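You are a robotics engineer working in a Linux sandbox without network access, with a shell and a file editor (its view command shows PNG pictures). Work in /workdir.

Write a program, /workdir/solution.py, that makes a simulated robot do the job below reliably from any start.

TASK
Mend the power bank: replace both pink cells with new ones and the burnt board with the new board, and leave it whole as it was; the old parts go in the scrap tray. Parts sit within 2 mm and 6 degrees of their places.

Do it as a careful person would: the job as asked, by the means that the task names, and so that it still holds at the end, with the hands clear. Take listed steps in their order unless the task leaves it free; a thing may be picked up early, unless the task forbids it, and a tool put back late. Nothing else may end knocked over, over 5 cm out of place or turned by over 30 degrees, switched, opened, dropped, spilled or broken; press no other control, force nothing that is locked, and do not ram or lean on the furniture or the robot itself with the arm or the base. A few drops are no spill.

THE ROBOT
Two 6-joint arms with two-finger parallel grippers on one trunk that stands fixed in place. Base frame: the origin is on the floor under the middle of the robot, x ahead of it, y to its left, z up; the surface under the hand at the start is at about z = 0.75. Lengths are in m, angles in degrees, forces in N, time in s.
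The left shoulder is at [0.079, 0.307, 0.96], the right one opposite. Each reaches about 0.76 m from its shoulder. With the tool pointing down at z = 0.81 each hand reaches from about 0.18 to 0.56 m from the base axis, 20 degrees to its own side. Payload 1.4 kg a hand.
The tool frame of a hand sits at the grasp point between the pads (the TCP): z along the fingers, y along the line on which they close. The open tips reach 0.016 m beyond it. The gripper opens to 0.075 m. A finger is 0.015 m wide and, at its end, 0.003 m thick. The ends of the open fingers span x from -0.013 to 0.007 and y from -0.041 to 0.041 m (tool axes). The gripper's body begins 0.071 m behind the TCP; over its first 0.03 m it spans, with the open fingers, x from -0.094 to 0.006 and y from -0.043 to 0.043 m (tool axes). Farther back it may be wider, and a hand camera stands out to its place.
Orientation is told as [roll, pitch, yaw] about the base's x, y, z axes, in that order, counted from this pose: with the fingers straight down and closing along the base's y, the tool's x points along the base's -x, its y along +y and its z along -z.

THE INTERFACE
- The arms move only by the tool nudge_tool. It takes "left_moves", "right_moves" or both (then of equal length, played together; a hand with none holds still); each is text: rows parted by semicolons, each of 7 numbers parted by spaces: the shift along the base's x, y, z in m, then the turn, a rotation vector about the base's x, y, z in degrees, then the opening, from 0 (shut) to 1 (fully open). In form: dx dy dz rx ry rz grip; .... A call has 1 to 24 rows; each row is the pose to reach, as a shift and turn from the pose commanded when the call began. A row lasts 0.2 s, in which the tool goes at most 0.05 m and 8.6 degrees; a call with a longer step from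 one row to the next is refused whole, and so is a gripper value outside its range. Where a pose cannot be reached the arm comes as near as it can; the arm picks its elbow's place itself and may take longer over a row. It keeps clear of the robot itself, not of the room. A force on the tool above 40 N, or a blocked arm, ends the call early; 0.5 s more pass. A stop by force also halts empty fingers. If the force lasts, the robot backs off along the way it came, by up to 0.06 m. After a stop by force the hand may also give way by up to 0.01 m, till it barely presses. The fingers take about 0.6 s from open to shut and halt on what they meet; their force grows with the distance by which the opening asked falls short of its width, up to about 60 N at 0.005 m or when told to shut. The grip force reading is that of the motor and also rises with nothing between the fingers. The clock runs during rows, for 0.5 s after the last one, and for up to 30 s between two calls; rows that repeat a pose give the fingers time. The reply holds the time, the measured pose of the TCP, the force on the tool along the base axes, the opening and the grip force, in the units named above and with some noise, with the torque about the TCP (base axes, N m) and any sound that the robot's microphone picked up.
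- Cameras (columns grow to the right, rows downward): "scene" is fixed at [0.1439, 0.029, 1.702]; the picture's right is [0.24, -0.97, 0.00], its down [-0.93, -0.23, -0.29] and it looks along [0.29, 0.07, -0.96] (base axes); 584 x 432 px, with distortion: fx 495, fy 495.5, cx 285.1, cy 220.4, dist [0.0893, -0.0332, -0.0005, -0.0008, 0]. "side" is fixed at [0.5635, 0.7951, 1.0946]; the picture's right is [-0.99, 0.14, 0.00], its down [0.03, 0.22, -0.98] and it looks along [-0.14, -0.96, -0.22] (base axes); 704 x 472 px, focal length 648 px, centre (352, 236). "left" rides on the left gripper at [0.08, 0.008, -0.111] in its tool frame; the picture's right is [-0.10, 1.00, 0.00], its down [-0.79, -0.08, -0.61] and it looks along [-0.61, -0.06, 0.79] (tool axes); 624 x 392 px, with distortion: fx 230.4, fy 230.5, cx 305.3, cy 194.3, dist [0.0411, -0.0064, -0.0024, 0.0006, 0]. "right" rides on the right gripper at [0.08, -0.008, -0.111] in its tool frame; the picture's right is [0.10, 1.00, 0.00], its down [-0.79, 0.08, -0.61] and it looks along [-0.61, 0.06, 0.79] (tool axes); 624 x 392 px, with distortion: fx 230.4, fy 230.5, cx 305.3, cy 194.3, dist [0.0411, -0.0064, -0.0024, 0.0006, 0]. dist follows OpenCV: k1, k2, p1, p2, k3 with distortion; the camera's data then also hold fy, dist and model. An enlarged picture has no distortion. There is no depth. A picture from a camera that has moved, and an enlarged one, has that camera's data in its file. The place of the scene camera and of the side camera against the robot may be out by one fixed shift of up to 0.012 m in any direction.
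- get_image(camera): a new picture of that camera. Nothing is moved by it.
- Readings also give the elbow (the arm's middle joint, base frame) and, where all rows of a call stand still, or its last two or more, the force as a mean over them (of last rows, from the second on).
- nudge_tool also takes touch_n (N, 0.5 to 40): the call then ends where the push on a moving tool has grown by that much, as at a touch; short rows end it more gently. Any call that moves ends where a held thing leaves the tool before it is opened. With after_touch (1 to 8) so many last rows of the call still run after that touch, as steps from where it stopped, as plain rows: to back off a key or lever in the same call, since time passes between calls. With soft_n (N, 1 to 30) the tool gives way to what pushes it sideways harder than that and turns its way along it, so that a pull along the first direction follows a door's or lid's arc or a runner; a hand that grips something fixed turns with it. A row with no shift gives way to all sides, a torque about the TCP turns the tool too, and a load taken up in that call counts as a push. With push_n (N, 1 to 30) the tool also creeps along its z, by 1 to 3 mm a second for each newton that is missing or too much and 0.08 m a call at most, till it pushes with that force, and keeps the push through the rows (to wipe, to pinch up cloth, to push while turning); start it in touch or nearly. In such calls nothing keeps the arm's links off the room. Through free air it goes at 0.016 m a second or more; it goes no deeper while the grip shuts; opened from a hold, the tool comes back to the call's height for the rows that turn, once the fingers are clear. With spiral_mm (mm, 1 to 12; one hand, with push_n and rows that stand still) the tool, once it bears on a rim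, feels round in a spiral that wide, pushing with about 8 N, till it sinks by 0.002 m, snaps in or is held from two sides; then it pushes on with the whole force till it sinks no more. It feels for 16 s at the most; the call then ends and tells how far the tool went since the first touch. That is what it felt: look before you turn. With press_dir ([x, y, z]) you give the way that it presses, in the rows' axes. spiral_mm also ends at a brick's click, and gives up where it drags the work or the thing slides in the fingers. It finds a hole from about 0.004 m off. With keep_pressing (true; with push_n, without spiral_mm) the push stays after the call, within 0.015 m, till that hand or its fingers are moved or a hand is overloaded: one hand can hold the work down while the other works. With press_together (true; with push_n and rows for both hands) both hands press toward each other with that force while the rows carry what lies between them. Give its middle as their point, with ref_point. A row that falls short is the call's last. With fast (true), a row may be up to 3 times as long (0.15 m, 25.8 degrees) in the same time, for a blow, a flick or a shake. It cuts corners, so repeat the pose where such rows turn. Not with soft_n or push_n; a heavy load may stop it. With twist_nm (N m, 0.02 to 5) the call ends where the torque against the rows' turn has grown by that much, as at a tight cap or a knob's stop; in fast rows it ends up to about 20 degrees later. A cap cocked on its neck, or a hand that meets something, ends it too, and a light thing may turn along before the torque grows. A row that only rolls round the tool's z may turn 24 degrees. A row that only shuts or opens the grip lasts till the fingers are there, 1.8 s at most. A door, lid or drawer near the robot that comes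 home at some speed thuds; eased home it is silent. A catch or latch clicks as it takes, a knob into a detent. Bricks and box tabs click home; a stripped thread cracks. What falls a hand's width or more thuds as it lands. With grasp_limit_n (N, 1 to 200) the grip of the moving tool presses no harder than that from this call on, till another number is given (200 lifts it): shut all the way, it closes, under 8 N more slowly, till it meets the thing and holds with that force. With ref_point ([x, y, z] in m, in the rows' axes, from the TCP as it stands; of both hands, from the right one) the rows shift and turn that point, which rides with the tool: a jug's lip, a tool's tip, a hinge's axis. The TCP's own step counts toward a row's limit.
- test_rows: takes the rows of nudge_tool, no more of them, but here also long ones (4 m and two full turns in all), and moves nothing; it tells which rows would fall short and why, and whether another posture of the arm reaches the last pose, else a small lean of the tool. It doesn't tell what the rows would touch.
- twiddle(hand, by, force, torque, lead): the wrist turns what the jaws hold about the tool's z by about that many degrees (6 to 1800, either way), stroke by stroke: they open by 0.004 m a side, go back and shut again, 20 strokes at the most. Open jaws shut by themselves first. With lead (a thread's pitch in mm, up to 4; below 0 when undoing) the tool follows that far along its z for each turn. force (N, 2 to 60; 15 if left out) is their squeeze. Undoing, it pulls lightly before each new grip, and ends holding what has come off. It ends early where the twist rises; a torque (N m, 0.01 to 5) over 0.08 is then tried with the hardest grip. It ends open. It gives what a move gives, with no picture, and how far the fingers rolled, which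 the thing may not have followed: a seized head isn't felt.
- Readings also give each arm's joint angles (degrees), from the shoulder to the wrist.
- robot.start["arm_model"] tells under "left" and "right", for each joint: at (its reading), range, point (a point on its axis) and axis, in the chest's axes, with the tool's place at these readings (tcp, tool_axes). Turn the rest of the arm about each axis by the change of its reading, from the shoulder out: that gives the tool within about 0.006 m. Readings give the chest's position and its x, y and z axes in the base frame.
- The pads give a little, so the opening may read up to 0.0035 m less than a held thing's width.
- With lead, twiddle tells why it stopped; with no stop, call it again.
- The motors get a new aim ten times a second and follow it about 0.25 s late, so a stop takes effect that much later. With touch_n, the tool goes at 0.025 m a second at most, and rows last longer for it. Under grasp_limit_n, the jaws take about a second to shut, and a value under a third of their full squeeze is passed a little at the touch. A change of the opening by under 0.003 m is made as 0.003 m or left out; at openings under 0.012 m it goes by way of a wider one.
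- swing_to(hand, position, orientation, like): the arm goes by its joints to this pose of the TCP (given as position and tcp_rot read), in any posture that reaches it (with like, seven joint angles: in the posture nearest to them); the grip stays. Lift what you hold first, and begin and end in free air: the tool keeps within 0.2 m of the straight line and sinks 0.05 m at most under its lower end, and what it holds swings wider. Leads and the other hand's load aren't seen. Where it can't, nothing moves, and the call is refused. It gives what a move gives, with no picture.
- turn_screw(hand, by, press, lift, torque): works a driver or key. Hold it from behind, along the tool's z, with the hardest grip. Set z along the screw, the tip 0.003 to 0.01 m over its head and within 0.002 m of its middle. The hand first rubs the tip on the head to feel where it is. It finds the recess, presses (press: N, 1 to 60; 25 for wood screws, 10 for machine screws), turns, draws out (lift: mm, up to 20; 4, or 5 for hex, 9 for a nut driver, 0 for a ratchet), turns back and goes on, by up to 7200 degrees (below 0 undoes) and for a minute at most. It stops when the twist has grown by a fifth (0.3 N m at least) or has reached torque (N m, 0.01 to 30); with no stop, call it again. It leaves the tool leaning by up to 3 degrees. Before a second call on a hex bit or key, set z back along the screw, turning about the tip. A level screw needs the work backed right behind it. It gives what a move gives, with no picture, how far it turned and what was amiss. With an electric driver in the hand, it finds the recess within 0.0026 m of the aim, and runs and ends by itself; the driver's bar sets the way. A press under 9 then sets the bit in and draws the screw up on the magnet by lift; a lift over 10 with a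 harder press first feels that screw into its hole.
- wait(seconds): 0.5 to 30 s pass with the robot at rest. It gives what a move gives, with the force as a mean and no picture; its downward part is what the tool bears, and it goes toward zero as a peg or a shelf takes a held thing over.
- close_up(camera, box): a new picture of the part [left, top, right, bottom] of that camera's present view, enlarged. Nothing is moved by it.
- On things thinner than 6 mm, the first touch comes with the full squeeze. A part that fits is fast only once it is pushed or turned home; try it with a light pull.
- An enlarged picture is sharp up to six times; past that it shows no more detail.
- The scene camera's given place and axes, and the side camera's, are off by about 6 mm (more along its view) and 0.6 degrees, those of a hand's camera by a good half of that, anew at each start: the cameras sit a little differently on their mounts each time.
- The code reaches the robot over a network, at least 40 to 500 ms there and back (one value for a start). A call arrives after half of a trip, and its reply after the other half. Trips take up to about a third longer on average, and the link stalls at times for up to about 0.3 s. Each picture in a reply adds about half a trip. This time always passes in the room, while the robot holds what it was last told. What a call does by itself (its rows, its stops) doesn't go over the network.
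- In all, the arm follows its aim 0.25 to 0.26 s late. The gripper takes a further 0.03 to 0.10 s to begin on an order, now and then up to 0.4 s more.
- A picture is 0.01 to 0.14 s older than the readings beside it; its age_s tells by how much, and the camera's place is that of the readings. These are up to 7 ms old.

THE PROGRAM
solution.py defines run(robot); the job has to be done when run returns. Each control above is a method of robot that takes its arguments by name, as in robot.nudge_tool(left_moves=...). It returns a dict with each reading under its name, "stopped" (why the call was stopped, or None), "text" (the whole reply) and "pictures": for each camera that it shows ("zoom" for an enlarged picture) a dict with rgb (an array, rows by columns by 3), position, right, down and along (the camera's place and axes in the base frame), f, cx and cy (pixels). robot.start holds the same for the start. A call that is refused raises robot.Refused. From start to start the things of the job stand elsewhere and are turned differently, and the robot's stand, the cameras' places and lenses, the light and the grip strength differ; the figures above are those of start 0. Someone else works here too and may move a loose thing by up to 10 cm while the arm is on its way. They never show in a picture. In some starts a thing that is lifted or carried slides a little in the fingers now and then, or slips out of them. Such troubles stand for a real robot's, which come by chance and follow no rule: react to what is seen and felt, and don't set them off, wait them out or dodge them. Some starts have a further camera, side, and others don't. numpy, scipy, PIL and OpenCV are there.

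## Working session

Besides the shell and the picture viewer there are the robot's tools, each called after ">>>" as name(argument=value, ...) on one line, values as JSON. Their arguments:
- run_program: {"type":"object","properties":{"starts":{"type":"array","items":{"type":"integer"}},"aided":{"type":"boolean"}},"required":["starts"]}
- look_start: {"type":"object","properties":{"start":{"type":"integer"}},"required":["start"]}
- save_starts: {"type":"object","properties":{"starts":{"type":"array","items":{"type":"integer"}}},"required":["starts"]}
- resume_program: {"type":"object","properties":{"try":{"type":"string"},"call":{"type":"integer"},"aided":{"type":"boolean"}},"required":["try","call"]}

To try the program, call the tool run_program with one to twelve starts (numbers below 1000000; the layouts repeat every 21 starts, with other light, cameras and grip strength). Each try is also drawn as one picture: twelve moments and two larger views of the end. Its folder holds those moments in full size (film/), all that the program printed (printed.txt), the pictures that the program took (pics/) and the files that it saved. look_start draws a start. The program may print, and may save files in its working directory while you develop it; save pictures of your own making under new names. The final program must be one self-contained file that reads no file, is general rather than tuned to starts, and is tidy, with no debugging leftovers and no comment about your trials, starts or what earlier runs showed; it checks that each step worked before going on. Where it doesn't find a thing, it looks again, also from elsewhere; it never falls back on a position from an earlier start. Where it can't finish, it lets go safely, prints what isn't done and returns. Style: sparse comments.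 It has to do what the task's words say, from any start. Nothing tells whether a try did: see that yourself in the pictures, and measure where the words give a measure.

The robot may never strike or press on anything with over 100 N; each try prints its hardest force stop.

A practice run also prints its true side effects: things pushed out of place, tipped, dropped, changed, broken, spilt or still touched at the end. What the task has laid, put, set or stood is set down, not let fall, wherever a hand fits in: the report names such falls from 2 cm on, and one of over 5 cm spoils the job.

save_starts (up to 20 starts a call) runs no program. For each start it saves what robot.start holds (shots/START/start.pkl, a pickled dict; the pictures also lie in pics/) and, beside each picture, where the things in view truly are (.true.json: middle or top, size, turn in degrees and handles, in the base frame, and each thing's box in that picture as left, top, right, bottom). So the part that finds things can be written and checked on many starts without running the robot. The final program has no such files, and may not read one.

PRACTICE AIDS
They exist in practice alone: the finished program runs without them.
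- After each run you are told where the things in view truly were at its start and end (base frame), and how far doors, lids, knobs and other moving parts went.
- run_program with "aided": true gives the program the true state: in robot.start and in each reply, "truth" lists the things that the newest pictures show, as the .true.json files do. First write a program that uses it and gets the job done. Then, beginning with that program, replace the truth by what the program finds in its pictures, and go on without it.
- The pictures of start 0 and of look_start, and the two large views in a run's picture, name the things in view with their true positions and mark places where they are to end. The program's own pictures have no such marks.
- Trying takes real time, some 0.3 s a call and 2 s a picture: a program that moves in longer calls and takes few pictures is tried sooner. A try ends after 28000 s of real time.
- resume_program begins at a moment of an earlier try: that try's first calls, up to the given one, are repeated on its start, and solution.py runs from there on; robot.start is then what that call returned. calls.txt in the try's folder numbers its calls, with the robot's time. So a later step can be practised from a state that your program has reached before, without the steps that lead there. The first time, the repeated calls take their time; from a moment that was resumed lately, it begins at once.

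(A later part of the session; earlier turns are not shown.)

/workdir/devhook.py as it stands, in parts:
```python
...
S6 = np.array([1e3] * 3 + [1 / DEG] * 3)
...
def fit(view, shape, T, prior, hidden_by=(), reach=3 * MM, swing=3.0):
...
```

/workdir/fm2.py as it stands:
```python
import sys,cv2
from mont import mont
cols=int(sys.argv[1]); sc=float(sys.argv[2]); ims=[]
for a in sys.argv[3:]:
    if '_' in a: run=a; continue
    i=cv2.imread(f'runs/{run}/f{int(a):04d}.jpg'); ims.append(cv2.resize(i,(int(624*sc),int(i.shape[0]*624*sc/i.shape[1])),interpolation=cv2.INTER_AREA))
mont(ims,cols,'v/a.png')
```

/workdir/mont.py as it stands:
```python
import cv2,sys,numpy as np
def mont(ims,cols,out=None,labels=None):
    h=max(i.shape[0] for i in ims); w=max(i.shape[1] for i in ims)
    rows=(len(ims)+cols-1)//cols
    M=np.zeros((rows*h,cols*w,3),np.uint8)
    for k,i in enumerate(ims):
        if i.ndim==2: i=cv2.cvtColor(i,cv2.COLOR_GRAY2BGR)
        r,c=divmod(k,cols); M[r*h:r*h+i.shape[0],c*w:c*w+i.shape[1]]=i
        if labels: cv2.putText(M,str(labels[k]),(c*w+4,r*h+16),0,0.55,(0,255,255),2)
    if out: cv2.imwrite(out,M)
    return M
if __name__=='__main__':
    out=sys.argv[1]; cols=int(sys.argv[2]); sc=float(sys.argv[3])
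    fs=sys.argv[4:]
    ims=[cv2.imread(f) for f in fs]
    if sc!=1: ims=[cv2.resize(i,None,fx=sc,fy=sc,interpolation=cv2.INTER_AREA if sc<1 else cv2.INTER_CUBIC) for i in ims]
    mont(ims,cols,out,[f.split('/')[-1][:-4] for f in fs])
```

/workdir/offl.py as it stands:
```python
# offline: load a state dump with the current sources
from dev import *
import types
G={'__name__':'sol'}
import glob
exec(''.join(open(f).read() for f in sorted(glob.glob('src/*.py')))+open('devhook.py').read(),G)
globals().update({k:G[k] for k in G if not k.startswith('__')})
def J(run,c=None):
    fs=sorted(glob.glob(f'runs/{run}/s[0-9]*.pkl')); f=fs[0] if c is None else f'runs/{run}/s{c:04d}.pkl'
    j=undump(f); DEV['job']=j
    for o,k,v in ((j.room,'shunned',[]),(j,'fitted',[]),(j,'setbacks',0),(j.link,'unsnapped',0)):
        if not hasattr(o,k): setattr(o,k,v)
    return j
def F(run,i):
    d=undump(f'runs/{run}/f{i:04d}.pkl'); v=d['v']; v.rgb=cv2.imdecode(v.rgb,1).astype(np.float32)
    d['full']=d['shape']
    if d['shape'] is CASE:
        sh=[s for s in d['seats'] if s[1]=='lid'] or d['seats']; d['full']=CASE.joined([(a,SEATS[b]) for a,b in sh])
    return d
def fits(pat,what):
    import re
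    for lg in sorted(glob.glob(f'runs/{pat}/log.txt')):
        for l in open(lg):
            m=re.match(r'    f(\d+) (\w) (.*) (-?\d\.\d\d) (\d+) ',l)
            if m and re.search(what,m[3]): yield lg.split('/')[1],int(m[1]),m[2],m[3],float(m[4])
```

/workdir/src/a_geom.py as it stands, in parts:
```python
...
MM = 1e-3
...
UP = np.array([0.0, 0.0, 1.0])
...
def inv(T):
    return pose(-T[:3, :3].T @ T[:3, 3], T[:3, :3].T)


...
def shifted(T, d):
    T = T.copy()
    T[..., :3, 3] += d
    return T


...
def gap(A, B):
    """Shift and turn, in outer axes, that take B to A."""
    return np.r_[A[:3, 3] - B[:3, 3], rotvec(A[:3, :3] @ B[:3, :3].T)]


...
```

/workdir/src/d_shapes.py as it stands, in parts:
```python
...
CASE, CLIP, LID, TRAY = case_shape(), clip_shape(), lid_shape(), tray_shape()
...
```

View /workdir/v/a.png

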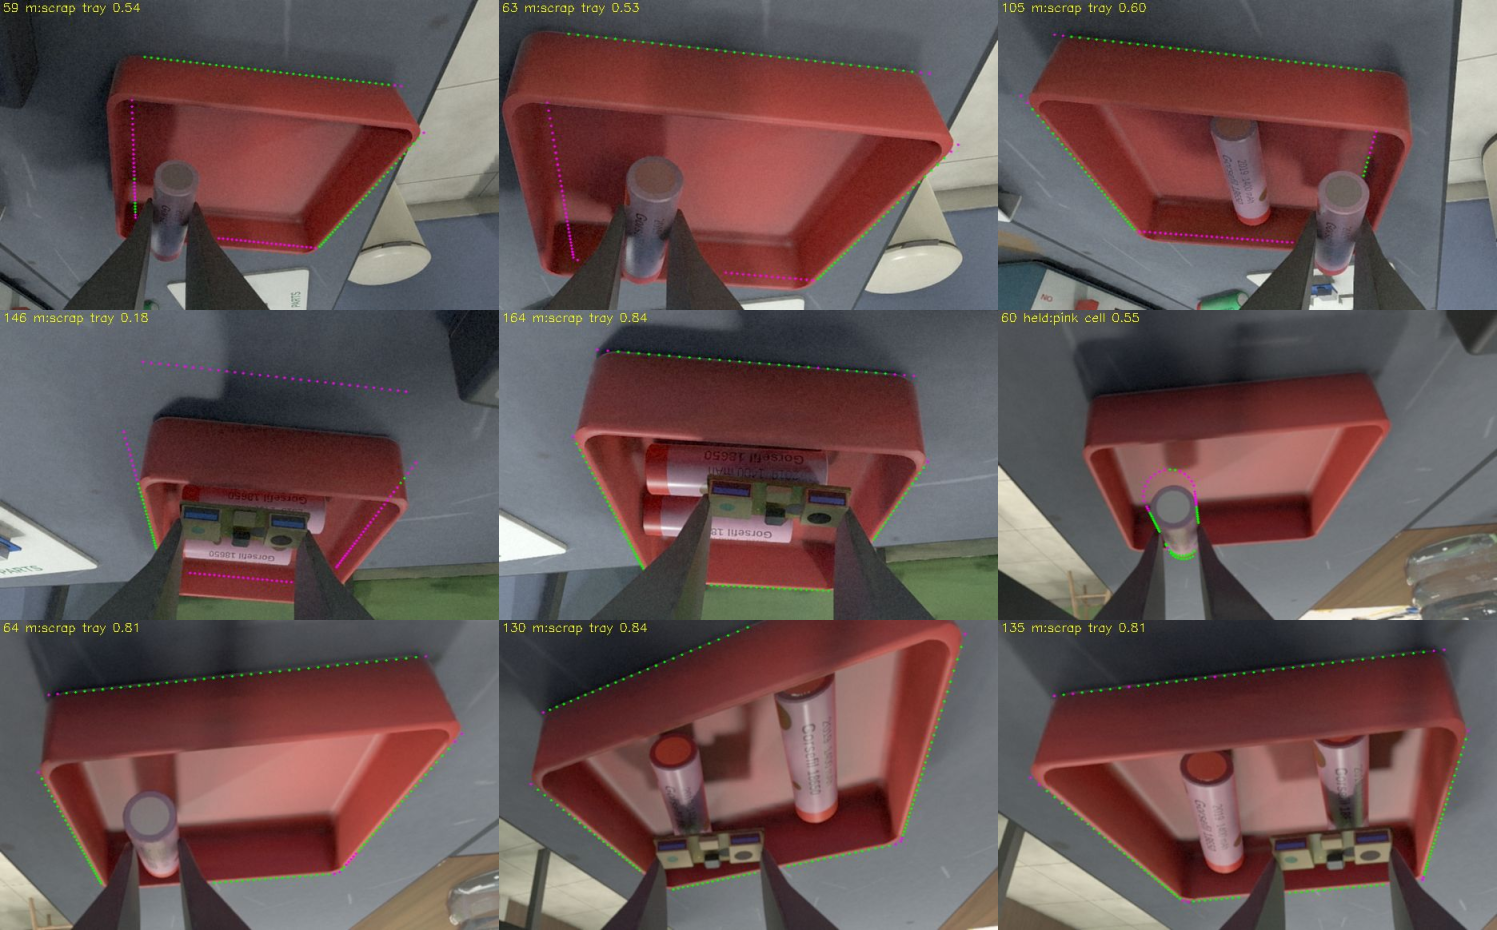

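```bash
cd /workdir && grep -n "scrap tray 0" runs/042_start5/log.txt | head -12 | cut -c1-100; grep "^AT scrap" runs/042_start5/log.txt; grep -h "m:scrap tray" runs/03[46]*/log.txt runs/042*/log.txt | awk '{print int($5*20)/20}' | sort -n | uniq -c | tr '\n' ' '; echo;  grep -h "m:power bank" runs/03[46]*/log.txt runs/042*/log.txt | awk '{print int($5*20)/20}' | sort -n | uniq -c | tr '\n' ' '; echo; grep -h "m:new cell" runs/03[46]*/log.txt runs/042*/log.txt | awk '{print int($5*20)/20}' | sort -n | uniq -c | tr '\n' ' '; echo;  grep -h "m:new board" runs/03[46]*/log.txt runs/042*/log.txt | awk '{print int($5*20)/20}' | sort -n | uniq -c | tr '\n' ' '; python3 fm2.py 3 0.6 042_start5 9 10 11 042_start8 27 37 38
```

```text
8:    f8 s spot:scrap tray 0.85 138 [-1.1 -0.2 -9. -2. 4.9 -4.2]
9:    f9 s spot:scrap tray 0.85 138 [-1.1 -0.2 -9.1 -2. 4.9 -4.2]
10:    f10 s spot:scrap tray 0.85 138 [-1.1 -0.2 -9.1 -2. 4.9 -4.2]
123:    f59 r m:scrap tray 0.54 75 [-0.3 15. -1.3 3.9 -2.7 0.8]
124:    f60 r m:scrap tray 0.55 76 [-0.3 15. -1.3 3.9 -2.7 0.8]
127:    f63 r m:scrap tray 0.53 70 [ 1. 2.5 0.2 0.9 -0.6 0.2]
128:    f64 r m:scrap tray 0.54 71 [ 7.7 -11.4 0.9 -1.2 -2.2 -1.3]
136:    f67 r m:scrap tray 0.54 78 [ 3.5 -0.6 1.2 -0.2 -0.5 -0.1]
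137:    f68 r m:scrap tray 0.54 78 [ 3.4 -0.6 1.2 -0.1 -0.4 -0. ]
141:    f71 r m:scrap tray 0.55 73 [ 1.6 -0. 1.6 -0.2 -0.6 -0.3]
142:    f72 r m:scrap tray 0.55 73 [ 1.6 0. 1.6 -0.2 -0.6 -0.2]
217:    f104 r m:scrap tray 0.47 64 [ 4.3 -1.2 -1. -0.6 -0.3 -0.6]
AT scrap tray  [396. 90. 749.] 25
      1 0.15       1 0.2       2 0.35       2 0.45      10 0.5       3 0.55       4 0.6       2 0.65       5 0.7      12 0.75      75 0.8      95 0.85       1 0.9 
      2 0       4 0.05       2 0.15       3 0.2       5 0.25       1 0.3       4 0.35       2 0.4       2 0.45       2 0.5      21 0.55      21 0.6      32 0.65     123 0.7     376 0.75     788 0.8     679 0.85     148 0.9 
      8 0       9 0.65       9 0.7      19 0.75      38 0.8     114 0.85     183 0.9 
      2 0.5       3 0.55       7 0.6      24 0.65      10 0.7      35 0.75      51 0.8      20 0.85       4 0.9 
```

View /workdir/v/a.png

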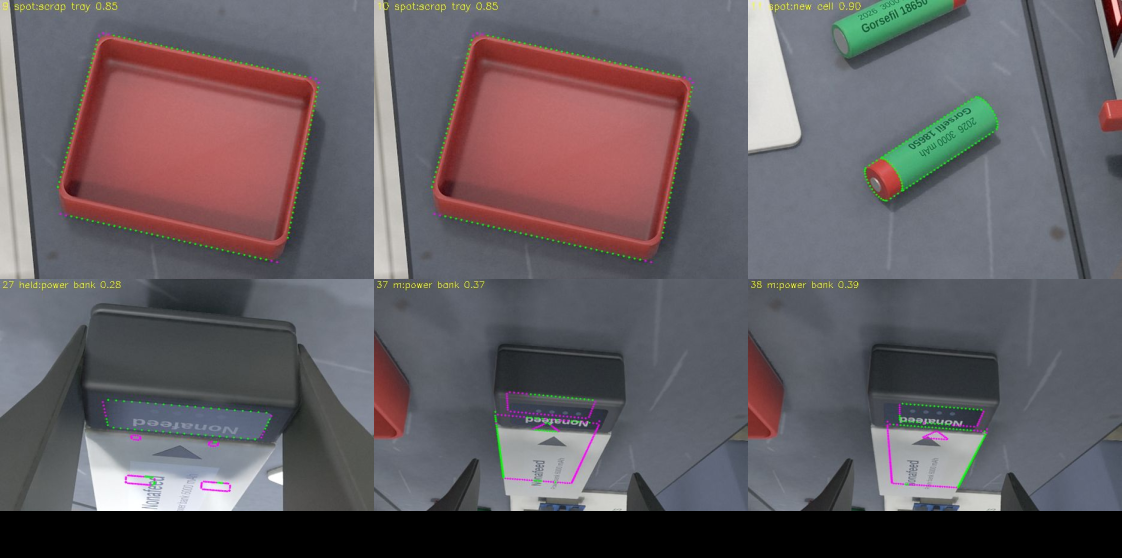

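```bash
cd /workdir && grep -v "^    wait" runs/042_start8/log.txt | sed -n '21,75p' | grep -v "spot:" | cut -c1-130; cat > t11.py <<'EOF'
from offl import *
d=F('042_start5',59); v=d['v']; print(d['reach'],d['swing'],np.sqrt(np.diag(np.linalg.inv(d['prior'])))*S6)
for reach in (d['reach'],.02,.025,.035):
    f=fit(v,TRAY,d['T0'],d['prior'],d['h'],reach,d['swing']); print(reach,f.merit,gap(f.T,d['T0'])*S6)
for dz in (-10,10,20):
    f=fit(v,TRAY,shifted(d['T0'],UP*dz*MM),d['prior'],d['h'],.025,d['swing']); print(dz,f.merit,gap(f.T,d['T0'])*S6)
EOF
python3 t11.py; grep -v "^    wait" runs/042_start5/log.txt | sed -n '1,122p' | grep " r m:\|^[A-Z]" | cut -c1-110
```

```text
PICK_UP c29 power bank [right cost 0.8 B tilt -25 roll 0 last [400. -95.] -100]
  way right cost 0.0 top 367
    f21 r see_fingers: 0.88 135 [-0.5 0.9 0. 0. 0. 0.1]
    f22 r m:power bank 0.86 229 [-19.4 10.5 17.3 1.5 -2.4 0.1]
    f23 r m:power bank 0.84 210 [-0.8 1.3 0.3 0.3 -0.1 -0.1]
    f24 r m:power bank 0.79 182 [ 0.4 1.1 -0.8 -0.1 0.1 -0. ]
    f25 r m:power bank 0.81 186 [ 0.2 -0.3 -0.7 -0. 0.1 -0.1]
    f26 r m:power bank 0.80 201 [-1.2 0.1 -0.3 0.2 -0.2 -0. ]
  down [-0.3 0.1 0. -0. 0.3 0.2] q [ 34. 19. 137. -4. 88. -1.] F [ 0.8 0.8 -2.8]
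  grip 0 -> 57.1
    f27 r held:power bank 0.28 74 [-4.5 0.5 0.7 1. 1.3 2.5]
    f28 r held:power bank 0.26 73 [-3.2 -0.1 -0.9 0.6 2.3 0.8]
SET_DOWN c50 power bank [400. -95.] -100 
  way right cost 0.0 top 57
  down [ 7.1 -5.9 13. -1.1 -1.8 0.6] q [ 20. 29. 119. 17. 67. -58.] F [ 1.3 0.7 -8.5]
  !! c55 something is in the way of the power bank
RECOVER c55
SET_DOWN c58 power bank [400. -95.] -100 
  way right cost 0.0 top 67
  down [ 7.3 -6.1 12.4 -1.4 -1.9 0.3] q [ 20. 29. 119. 16. 67. -57.] F [ 0.6 0.3 -7.1]
  press 4 [ 0. 0. -9.8 0. 0. 0. ] -> [ 0.5 0.1 1.1 0.1 -0.1 0.1] over 16
  grip 67 -> 67.2
    f29 r m:power bank 0.42 117 [ 5.8 9.1 5.5 -3.6 -1.5 -1.8]
    f30 r m:power bank 0.78 202 [ 2.1 1.4 17. 1.8 -2.4 -0.8]
PICK_UP c69 power bank [right cost 1.5 B tilt -35 roll 0 last [400. -95.] -90]
  way right cost 0.0 top 92
    f31 r m:power bank 0.77 198 [ 1.6 -2.3 0.5 -0.3 -0.6 -0.2]
    f32 r m:power bank 0.69 147 [-0.3 0.8 -0.5 -0.2 -0.1 -0. ]
    f33 r m:power bank 0.78 195 [-1.1 1.2 -0.1 -0. -0.1 0.1]
    f34 r m:power bank 0.81 197 [-0.4 0.4 -0.1 -0.1 -0.3 0. ]
  down [ 0.3 1.1 -1.1 0.3 0.1 0.1] q [ 17. 28. 126. 7. 58. -58.] F [ 0.2 0.2 -0.6]
  grip 0 -> 57.3
    f35 r held:power bank 0.28 68 [-1. -2.5 0.8 0.2 -0.4 -0.5]
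    f36 r held:power bank 0.34 69 [ 2.5 -19.7 3.2 -1.5 -0.9 -4.4]
SET_DOWN c88 power bank [400. -95.] -90 
  way right cost 0.0 top 56
  down [ 4.3 -5.2 13.2 -1.1 -1.4 0.1] q [ 15. 32. 117. 20. 54. -73.] F [ 1.2 1.8 -7. ]
  press 4 [ 0. 0. -9.8 0. 0. 0. ] -> [-0. 0.1 0.8 0. -0.1 0.1] over 16
  grip 67 -> 67.2
    f37 r m:power bank 0.37 95 [ 4. 12.6 1. -0.7 -1.6 -0.4]
    f38 r m:power bank 0.39 112 [-6.5 20.5 1. -0.5 -1.7 0.9]
  !! c99 the power bank is not to be seen
RECOVER c99
FIND c99 power bank
0.021613331560990157 7.83571730871697 [7.9 7.2 5.7 1.8 1.8 3.4]
0.021613331560990157 0.5392403386805219 [-0.3 15.  -1.3  3.9 -2.7  0.8]
0.02 0.5469388800514108 [-0.3 15.  -1.3  3.9 -2.7  0.8]
0.025 0.5392079656447005 [-0.3 15.  -1.3  4.  -2.7  0.8]
0.035 0.5469107386246409 [-0.3 15.  -1.3  3.9 -2.7  0.8]
-10 0.5391830812636569 [ 0.2 24.3 -9.8  4.  -2.6  0.9]
10 0.8436686898372662 [-1.1  3.1 10.2  2.3 -3.9 -0.1]
20 0.8428759461038016 [-1.1  3.1 10.2  2.3 -3.9 -0.1]
PICK_UP c28 power bank [left cost 0.8 B tilt -25 roll 0 last [400. -95.] 110]
SET_DOWN c54 power bank [400. -95.] 110 
PULL_OUT c67 lid [right cost 5.0 A tilt -30 roll 0 mat [500. -80.] 105]
HOLD_CASE c67 left [57. -7.] 60 
    f32 r m:power bank 0.94 176 [ 0.2 1.1 1.1 -0.4 -0.5 2.1]
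    f33 r m:power bank 0.86 227 [-0.9 1.9 -0.8 -0.3 -0.4 0.3]
    f34 r m:power bank 0.86 238 [-0.5 0.5 -0.4 0.3 0.1 -0. ]
    f35 r m:power bank 0.86 250 [ 0.2 -0.1 -0.3 0.2 -0. -0. ]
    f36 r m:power bank 0.84 249 [ 0.2 0.2 -0.1 0.1 -0.1 -0. ]
SET_DOWN c109 lid [500. -80.] 105 
    f38 r m:lid 0.95 200 [ 2.1 0.9 0.6 0. -0. 2.1]
PULL_OUT c122 cell clip [right cost 5.2 A tilt -35 roll 0 mat [ 320. -120.] 60]
HOLD_CASE c122 left [57. -7.] 60 
    f42 r m:power bank 0.88 295 [ 1.1 -3.1 2.5 -0.5 0.1 0.6]
    f43 r m:power bank 0.85 461 [ 1.5 -2.2 1.1 -0.5 0. -0.3]
    f44 r m:power bank 0.86 597 [ 0.4 -0.7 0.1 -0.3 0. -0.1]
    f45 r m:power bank 0.85 585 [ 0.3 -0.4 -0. -0.3 0. -0.1]
    f46 r m:power bank 0.84 572 [ 0.2 -0.3 -0. -0.3 0. 0. ]
SET_DOWN c168 cell clip [ 320. -120.] 60 
    f48 r m:cell clip 0.84 110 [ 1.9 0.4 0.4 0.4 -0.2 -0.1]
PULL_OUT c183 pink cell [right cost 11.1 A tilt -25 roll 0 last [412.  55.] 26]
HOLD_CASE c183 left [57. -7.] 60 
    f51 r m:power bank 0.84 346 [-0. -1.6 1.4 -0.3 0.1 1. ]
    f52 r m:power bank 0.83 473 [ 0.3 -1.4 0.6 -0.5 -0. -0.1]
    f53 r m:power bank 0.84 518 [ 0.6 -1.2 -0.1 -0.3 0.1 -0.1]
    f54 r m:power bank 0.85 501 [ 0.3 -0.8 -0.1 -0.2 -0. -0.1]
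    f55 r m:power bank 0.84 480 [-0.2 -0.1 -0. -0.1 -0.1 -0. ]
SET_DOWN c225 pink cell [412.  54.] 26 scrap tray
    f59 r m:scrap tray 0.54 75 [-0.3 15. -1.3 3.9 -2.7 0.8]
    f60 r m:scrap tray 0.55 76 [-0.3 15. -1.3 3.9 -2.7 0.8]
    f63 r m:scrap tray 0.53 70 [ 1. 2.5 0.2 0.9 -0.6 0.2]
    f64 r m:scrap tray 0.54 71 [ 7.7 -11.4 0.9 -1.2 -2.2 -1.3]
RECOVER c235
SET_DOWN c238 pink cell [396.  79.] 27 scrap tray
```

```bash
cd /workdir; wc -l src/*.py; cat build.sh; cat src/i_job.py
```

```text
  152 src/a_geom.py
  291 src/b_arm.py
  314 src/c_vision.py
   94 src/d_shapes.py
  102 src/e_colour.py
  266 src/f_sight.py
  251 src/g_room.py
  230 src/h_plan.py
  468 src/i_job.py
 2168 total
#!/bin/sh
# build.sh final | dev ['python line']
cd /workdir
case $1 in
final) cat src/*.py > solution.py;;
dev) cat src/*.py devhook.py > solution.py; echo "$2" >> solution.py;;
esac
python3 -c "import ast;ast.parse(open('solution.py').read())"
python3 -m pyflakes solution.py 2>/dev/null | head


# ---------------------------------------------------------------- the job

WHOLE = (0.17, 0.76), (-0.38, 0.45)
LOOKOUTS = np.array([(5, -20, 88, 84, 90, 100), (30, -15, 88, 84, 90, 0), (35, -15, 88, 84, 90, 100)], float)


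class Job:
    def __init__(self, robot):
        self.sight = Sight(robot)
        self.room = Room(self.sight)
        self.planner = Planner(self.sight, self.room)
        self.case, self.link, self.arms = self.sight.case, self.sight.link, self.planner.arms
        self.tray = Thing("scrap tray", "tray", TRAY)
        self.lid, self.clip = Thing("lid", "lid", LID), Thing("cell clip", "clip", CLIP)
        self.old = {"left cell": Thing("pink cell", "cell", OLD_CELL), "right cell": Thing("pink cell", "cell", OLD_CELL),
                    "board": Thing("burnt board", "board", OLD_BOARD)}
        self.new = {"left cell": Thing("new cell", "cell", NEW_CELL), "right cell": Thing("new cell", "cell", NEW_CELL),
                    "board": Thing("new board", "board", NEW_BOARD)}
        for seat, part in {"lid": self.lid, "clip": self.clip, **self.old}.items():
            part.rides(self.case, SEATS[seat], seat)
            self.sight.things.append(part)
        self.home = self.station = self.holder = self.attempt = None
        self.fitted, self.setbacks = [], 0
        self.finger_views = dict.fromkeys(HANDS, 0)

    # ---- getting about

    def go(self, arm, q):
        arm.glide(list(self.room.way(arm, q) - arm.error))
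        if arm.adrift:
            arm.settle()

    def park(self, arm):
        if not arm.load and np.abs(arm.aim - PARK).max() > 3:
            self.go(arm, PARK + arm.error)

    def travel(self, arm, T):
        other = self.planner.other(arm)
        if other is not self.holder:
            self.park(other)
        self.go(arm, ik(arm.hand, T))

    def study_fingers(self, arm):
        if not arm.load and self.finger_views[arm.hand] < 3:
            self.finger_views[arm.hand] += self.sight.see_fingers(arm)

    # ---- finding things

    def survey(self):
        for arm in self.arms:
            arm.settle()
            self.study_fingers(arm)
            arm.glide([np.r_[arm.joints[0], PARK[1:5], arm.joints[5]]])
        for arm in self.arms:
            arm.opening = 25
            arm.glide([PARK])
            self.study_fingers(arm)
        self.spot_things(self.room.chart("scene"))
        for arm in self.arms:
            self.room.chart(arm.hand)
            arm.glide([LOOKOUTS[0]])
            for thing in (self.case, self.tray):
                if not thing.lost and self.sight.lens(arm.hand).shows(self.sight.where(thing)[:3, 3], 20):
                    self.sight.look(arm.hand, thing)
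            self.spot_things(self.room.chart(arm.hand))
            arm.glide([PARK])
        self.room.discount_things()
        self.room.refresh()
        self.known(self.case, self.tray)

    def spot_things(self, view):
        for thing in (self.case, self.tray, *self.new.values()):
            if thing.lost:
                self.sight.spot(view, thing, WHOLE)

    def viewpoints(self):
        """Cameras to look with, one after another: as they stand, with the arms out of the way, then from elsewhere."""
        yield from (arm.hand for arm in self.arms if arm.T[2, 3] < 1.0)
        for arm in self.arms:
            self.park(arm)
        yield "scene"
        for q, arm in itertools.product(LOOKOUTS, self.arms):
            if not arm.load:
                arm.glide([q])
                yield arm.hand
                arm.glide([PARK])

    def find(self, thing):
        windows = [WHOLE]
        if thing in self.sight.things:
            windows.insert(0, [(v - 0.16, v + 0.16) for v in self.sight.where(thing)[:2, 3]])
        for window in windows:
            for camera in self.viewpoints():
                if self.sight.spot(self.sight.overview(camera), thing, window):
                    return
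        raise Trouble("the %s cannot be found" % thing.name)

    def check(self, arm, thing, stray=0.2):
        if not self.sight.look(arm.hand, thing, stray):
            raise Missing(thing)

    # ---- single steps

    def approach(self, arm, goal, watch):
        """Come to 30 mm over goal(), which follows what the hand's camera learns of the thing watched."""
        self.attempt = arm, goal()
        if arm.load:
            heights = [44, 30] if watch else [30]
        else:
            heights = [110, 60, 30] if self.sight.doubt(arm.hand, watch) > 7 * MM else [60, 30]
        self.travel(arm, arm.above(goal(), heights[0]))
        self.study_fingers(arm)
        for height in heights:
            if height != heights[0]:
                arm.move(arm.above(goal(), height))
            if watch:
                self.check(arm, watch, 3 if height == heights[0] else 0.3)
        if norm(gap(goal(), self.attempt[1])[:3]) > 0.03:
            raise Trouble("the %s has been moved" % watch.name)

    def descend(self, arm, goal, watch, stops, looks=()):
        """Creep down until the hand bears on something; returns how many mm it is then over goal()."""
        for height in stops:
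            arm.creep(arm.above(goal(), height))
            if arm.force[2] < -5.5:
                break
            if height in looks:
                self.sight.look(arm.hand, watch)
        return gap(arm.T, goal())[2] / MM

    def rise(self, arm, height):
        arm.move(arm.above(arm.T, height))

    def close_on(self, arm, thing, leg):
        """Grip a thing; returns its pose in the tool's frame."""
        watch = thing.base if thing.seat else thing

        def goal():
            return self.sight.where(thing) @ leg.roll @ leg.grasp

        opening, width = GRIPS[thing.kind][3:]
        arm.opening = opening
        self.approach(arm, goal, watch)
        self.descend(arm, goal, watch, (23, 17, 11, 7, 4, 2, 0), (17, 7))
        for _ in range(3):
            if norm(gap(goal(), arm.T)[:3]) > 1.2 * MM and arm.force[2] > -5.5:
                arm.creep(goal())
        if gap(arm.T, goal())[2] > 3 * MM:
            raise Trouble("the fingers do not get down beside the %s" % thing.name)
        in_hand = inv(arm.T) @ self.sight.where(thing) @ leg.roll
        arm.grip(0)
        if not -3 < arm.width - width < 4:
            arm.grip(opening)
            raise Trouble("the fingers missed the %s" % thing.name)
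        return nudged(inv(leg.grasp), gap(in_hand, inv(leg.grasp)) * (1, 0, 1, 0, 1, 0))

    def check_load(self, arm):
        thing = arm.load
        return self.sight.measure_held(self.sight.snap(arm.hand, apply(self.sight.where(thing), thing.shape.corners), 0.008), thing)

    def pick_up(self, thing, leg):
        in_hand = self.close_on(leg.arm, thing, leg)
        thing.taken(leg.arm, in_hand)
        self.rise(leg.arm, 30)
        self.check_load(leg.arm)

    def lean_on(self, arm, spot):
        """Rest the shut fingertips on a spot of the case."""
        def goal():
            return self.sight.where(self.case) @ spot

        arm.opening = 0
        self.approach(arm, goal, self.case)
        if self.descend(arm, goal, self.case, (18, 9, 3, -2, -5)) > 8:
            raise Trouble("something is in the way of the fingertips")

    def hold_case(self, arm, hold, newtons):
        self.lean_on(arm, hold)
        self.holder = arm
        arm.press(newtons)
        if abs(gap(arm.T, self.sight.where(self.case) @ hold)[2]) > 0.015:
            raise Trouble("the hand missed the end of the case")

    def let_case_go(self):
        arm, self.holder = self.holder, None
        if arm:
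            arm.relax()
            self.rise(arm, 18)
            self.park(arm)

    def empty_seats(self):
        return len(SEATS) - sum(part.seat is not None for part in self.sight.things)

    def pull_out(self, part, leg):
        arm, holder = leg.arm, self.planner.other(leg.arm)
        self.hold_case(holder, leg.hold, min(HOLD_N[part.kind] + 4 * part.stuck, 26))
        in_hand = self.close_on(arm, part, leg)
        start, aim = arm.T, fk(arm.hand, arm.aim)
        unsnapped = min(self.link.unsnapped, self.empty_seats())
        for lift in range(8, 81, 8):
            arm.glide([ik(arm.hand, arm.above(aim, lift))])
            moved, popped = gap(arm.T, start), self.link.unsnapped > unsnapped
            if moved[2] > 0.009 or not popped and norm(moved[:2]) > 0.012:
                break
        if not popped or moved[2] < 0.009 or arm.width < GRIPS[part.kind][4] - 5:
            part.stuck += 1
            self.note_home()
            arm.glide([ik(arm.hand, aim)], 0.012)
            self.release(arm, GRIPS[part.kind][3])
            raise Trouble("the %s did not come loose" % part.name)
        part.taken(arm, in_hand)
        part.stuck = 0
        self.link.unsnapped = max(self.link.unsnapped, self.empty_seats())
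        arm.move(arm.above(start, 36))
        self.let_case_go()
        self.check_load(arm)

    def release(self, arm, opening=None):
        """Open a little with no force on the thing held."""
        arm.relax()
        arm.grip(opening or arm.width + 10)

    def set_down(self, thing, target, base=None):
        arm = thing.arm
        offset = inv(self.sight.where(base)) @ target if base else target

        def goal():
            return (self.sight.where(base) @ offset if base else target) @ inv(thing.in_hand)

        self.approach(arm, goal, base)
        if self.descend(arm, goal, base, (20, 12, 6, 2, -2, -4)) > min(7 + 7 * thing.balked, 21):
            thing.balked += 1
            raise Trouble("something is in the way of the %s" % thing.name)
        for _ in range(3):
            height = arm.T[2, 3]
            arm.press(4)
            if arm.T[2, 3] > height - 1.5 * MM:
                break
        else:
            raise Trouble("nothing bears the %s there" % thing.name)
        T = self.sight.where(thing)
        self.release(arm)
        if base:
            thing.rides(base, inv(self.sight.where(base)) @ T)
        else:
            self.sight.note(thing, flat(*T[:2, 3], target[2, 3], yaw_of(T)), sigmas(2, 0.5, 0.3, 2))
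        self.rise(arm, 50)
        if not base:
            self.check(arm, thing)

    def push_home(self, arm, unsnapped):
        """Press harder and harder until fewer catches than so many are open."""
        for newtons in (6, 12, 18, 25):
            if self.link.unsnapped < unsnapped:
                break
            arm.press(newtons)
        return self.link.unsnapped < unsnapped

    def put_in(self, part, seat):
        arm = part.arm
        for attempt, shift in enumerate((0, 0, -0.8, 0.8)):
            def goal():
                return self.sight.where(self.case) @ shifted(SEATS[seat], (shift * MM, 0, 0)) @ inv(part.in_hand)

            if attempt == 0:
                self.approach(arm, goal, self.case)
            else:
                arm.move(arm.above(goal(), 28))
                self.check(arm, self.case, 1)
            unsnapped = self.link.unsnapped
            height = self.descend(arm, goal, self.case, (24, 19, 14, 10, 7, 4, 1, -2), (19, 10))
            # A cell sticks between its contacts and would lift the case: if it is not home, it is left to a fingertip.
            if height < 8 and (self.push_home(arm, unsnapped) or part.kind == "cell"):
                break
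            arm.relax()
        else:
            raise Trouble("the %s does not snap in" % part.name)
        grasp = inv(part.in_hand)
        self.release(arm)
        part.rides(self.case, SEATS[seat], seat)
        self.fitted.append(part)
        self.sight.look(arm.hand, self.case, 1)
        for height in (6, 45):
            arm.move(arm.above(self.sight.where(part) @ grasp, height))
        self.check(arm, self.case, 1)

    def push_again(self, part):
        arm, spot = self.planner.push(part)
        unsnapped = self.link.unsnapped
        self.lean_on(arm, spot)
        self.push_home(arm, unsnapped)
        arm.relax()
        self.rise(arm, 50)
        self.fitted.remove(part)

    # ---- what to do next

    def carry(self, thing, poses, costs=np.zeros(1), seat=None, base=None, aside=False):
        """Do the next part of bringing a thing to one of the poses; True once it is there."""
        leg = self.planner.leg(thing, poses, costs, seat is not None, aside)
        if thing.seat:
            self.pull_out(thing, leg)
        elif not thing.arm:
            self.pick_up(thing, leg)
        elif leg.last and seat:
            self.put_in(thing, seat)
            return True
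        else:
            self.set_down(thing, leg.target, base if leg.last else None)
            return leg.last
        return False

    def to_seat(self, part, seat, aside=False):
        return self.carry(part, (self.sight.where(self.case) @ SEATS[seat])[None], seat=seat, aside=aside)

    def lay_aside(self, thing):
        here = self.sight.where(thing)
        poses, costs = self.planner.spots(thing, 1500, lambda poses: 20 * apart(poses, here), 0.01)
        self.carry(thing, poses, costs + 20 * apart(poses, here))

    def known(self, *things):
        for thing in things:
            if thing.lost:
                self.find(thing)
                if thing in self.old.values():
                    self.book_scrap(thing)

    def book_scrap(self, part):
        """An old part that lies within the tray's walls is where it belongs."""
        tray, T = self.sight.where(self.tray), self.sight.where(part)
        if outline_gap(T[:3, 3], tray, TRAY.low, TRAY.high) < -5 * MM:
            part.rides(self.tray, inv(tray) @ T)

    def step(self):
        """Take the next step; False when none is left."""
        load = next((arm.load for arm in self.arms if arm.load), None)
        if load and self.setbacks >= 3:
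            self.lay_aside(load)
            return True
        self.known(self.case)
        seats = [seat for seat in self.old if self.old[seat].base is not self.tray or not self.new[seat].seat]
        covers = [part for part in (self.lid, self.clip) if part.seat or part.arm]
        loose = [part for part in self.fitted if self.link.unsnapped > self.empty_seats() and (part is self.lid or not self.lid.seat)]
        if self.station is None and not load and not loose:
            self.choose_station(seats)
        if loose and not load:
            self.push_again(loose[-1])
        elif self.station is not None:
            if self.carry(self.case, self.station[None]):
                self.station = None
        elif seats and covers:
            self.to_seat(covers[0], covers[0].kind, aside=True)
        elif seats and self.old[seats[0]].base is not self.tray:
            parts = [self.old[seat] for seat in seats]
            self.known(self.tray, parts[0])
            if parts[0].base is not self.tray:
                self.carry(parts[0], *self.planner.in_tray(parts, self.tray), base=self.tray)
        elif seats:
            self.known(self.new[seats[0]])
            self.to_seat(self.new[seats[0]], seats[0])
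        elif not (self.clip.seat and self.lid.seat):
            part = self.lid if self.clip.seat else self.clip
            self.known(part)
            self.to_seat(part, part.kind)
        elif self.case.arm or self.case_astray():
            if self.carry(self.case, self.home[None]):
                self.home = None
        else:
            return False
        return True

    def choose_station(self, seats):
        """Decide whether the case has to be shifted for the work that is left."""
        pulls = {part.seat: part for part in (self.lid, self.clip, *self.old.values()) if part.seat and seats}
        if pulls:
            self.station = self.planner.station(pulls, 13 if self.lid.seat else 25)
        elif self.setbacks and not self.lid.seat:
            self.station = self.planner.station({"lid": self.lid}, 25)
        if self.station is not None:
            self.note_home()

    def note_home(self):
        """Remember where the case lay before the hands first shifted it."""
        if self.home is None:
            self.home = self.sight.where(self.case)

    def case_astray(self):
        if self.home is None:
            return False
        moved = gap(self.sight.where(self.case), self.home)
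        return norm(moved[:2]) > 0.02 or abs(moved[5]) > 12 * DEG

    def recover(self):
        """After a step that failed: take note of what has fallen, and lift the hands off the work."""
        if self.attempt:
            self.room.shunned.append(self.attempt)
        for arm in self.arms:
            thing = arm.load
            if thing and arm.width < thing.width - 5:
                T = self.sight.where(thing)
                self.sight.note(thing, flat(*T[:2, 3], thing.rest, yaw_of(T)), sigmas(40, 3, 3, 30))
                thing.lost = True
        for arm in self.arms:
            if arm is not self.holder and arm.T[2, 3] < TABLE + 0.07:
                with contextlib.suppress(Trouble):
                    if arm.force[2] < -4:
                        arm.relax()
                    self.rise(arm, 40)
        with contextlib.suppress(Trouble):
            self.let_case_go()

    def work(self):
        failures = 0
        for _ in range(120):
            self.attempt = None
            try:
                if not self.step():
                    return
                self.setbacks = 0
            except Trouble as trouble:
                print("Setback:", trouble)
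                failures += 1
                self.setbacks += 1
                self.recover()
                if failures == 20 or self.setbacks == 7:
                    raise
        raise Trouble("the work does not come to an end")

    def let_go(self, arm):
        """Lay down what a hand still holds: on free mat if that can be done, else right below."""
        for _ in range(3):
            try:
                if arm.load:
                    self.lay_aside(arm.load)
            except Trouble:
                self.recover()
        if arm.load:
            start = arm.T
            floor = shifted(start, UP * (TABLE - start[2, 3]))
            self.descend(arm, lambda: floor, None, np.arange((start[2, 3] - TABLE) / MM, 0, -6))
            self.release(arm)
            arm.load.freed()
            self.rise(arm, 50)

    def undone(self):
        wants = [(part.base is self.tray, "the %s is not in the scrap tray" % part.name) for part in self.old.values()]
        wants += [(part.seat, "the %s is not in its place" % part.name) for part in (*self.new.values(), self.clip, self.lid)]
        wants += [(self.link.unsnapped <= self.empty_seats(), "a part was not heard to snap home"),
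                  (not self.case_astray(), "the power bank is not back where it lay")]
        return [words for done, words in wants if not done]

    def mend(self):
        try:
            self.survey()
            self.work()
        except Trouble as trouble:
            print("Giving up:", trouble)
        for deed, arm in itertools.product((self.let_go, self.park), self.arms):
            with contextlib.suppress(Trouble):
                deed(arm)
        undone = self.undone()
        print("Not done: %s." % "; ".join(undone) if undone else "The power bank is mended.")


def run(robot):
    Job(robot).mend()
```

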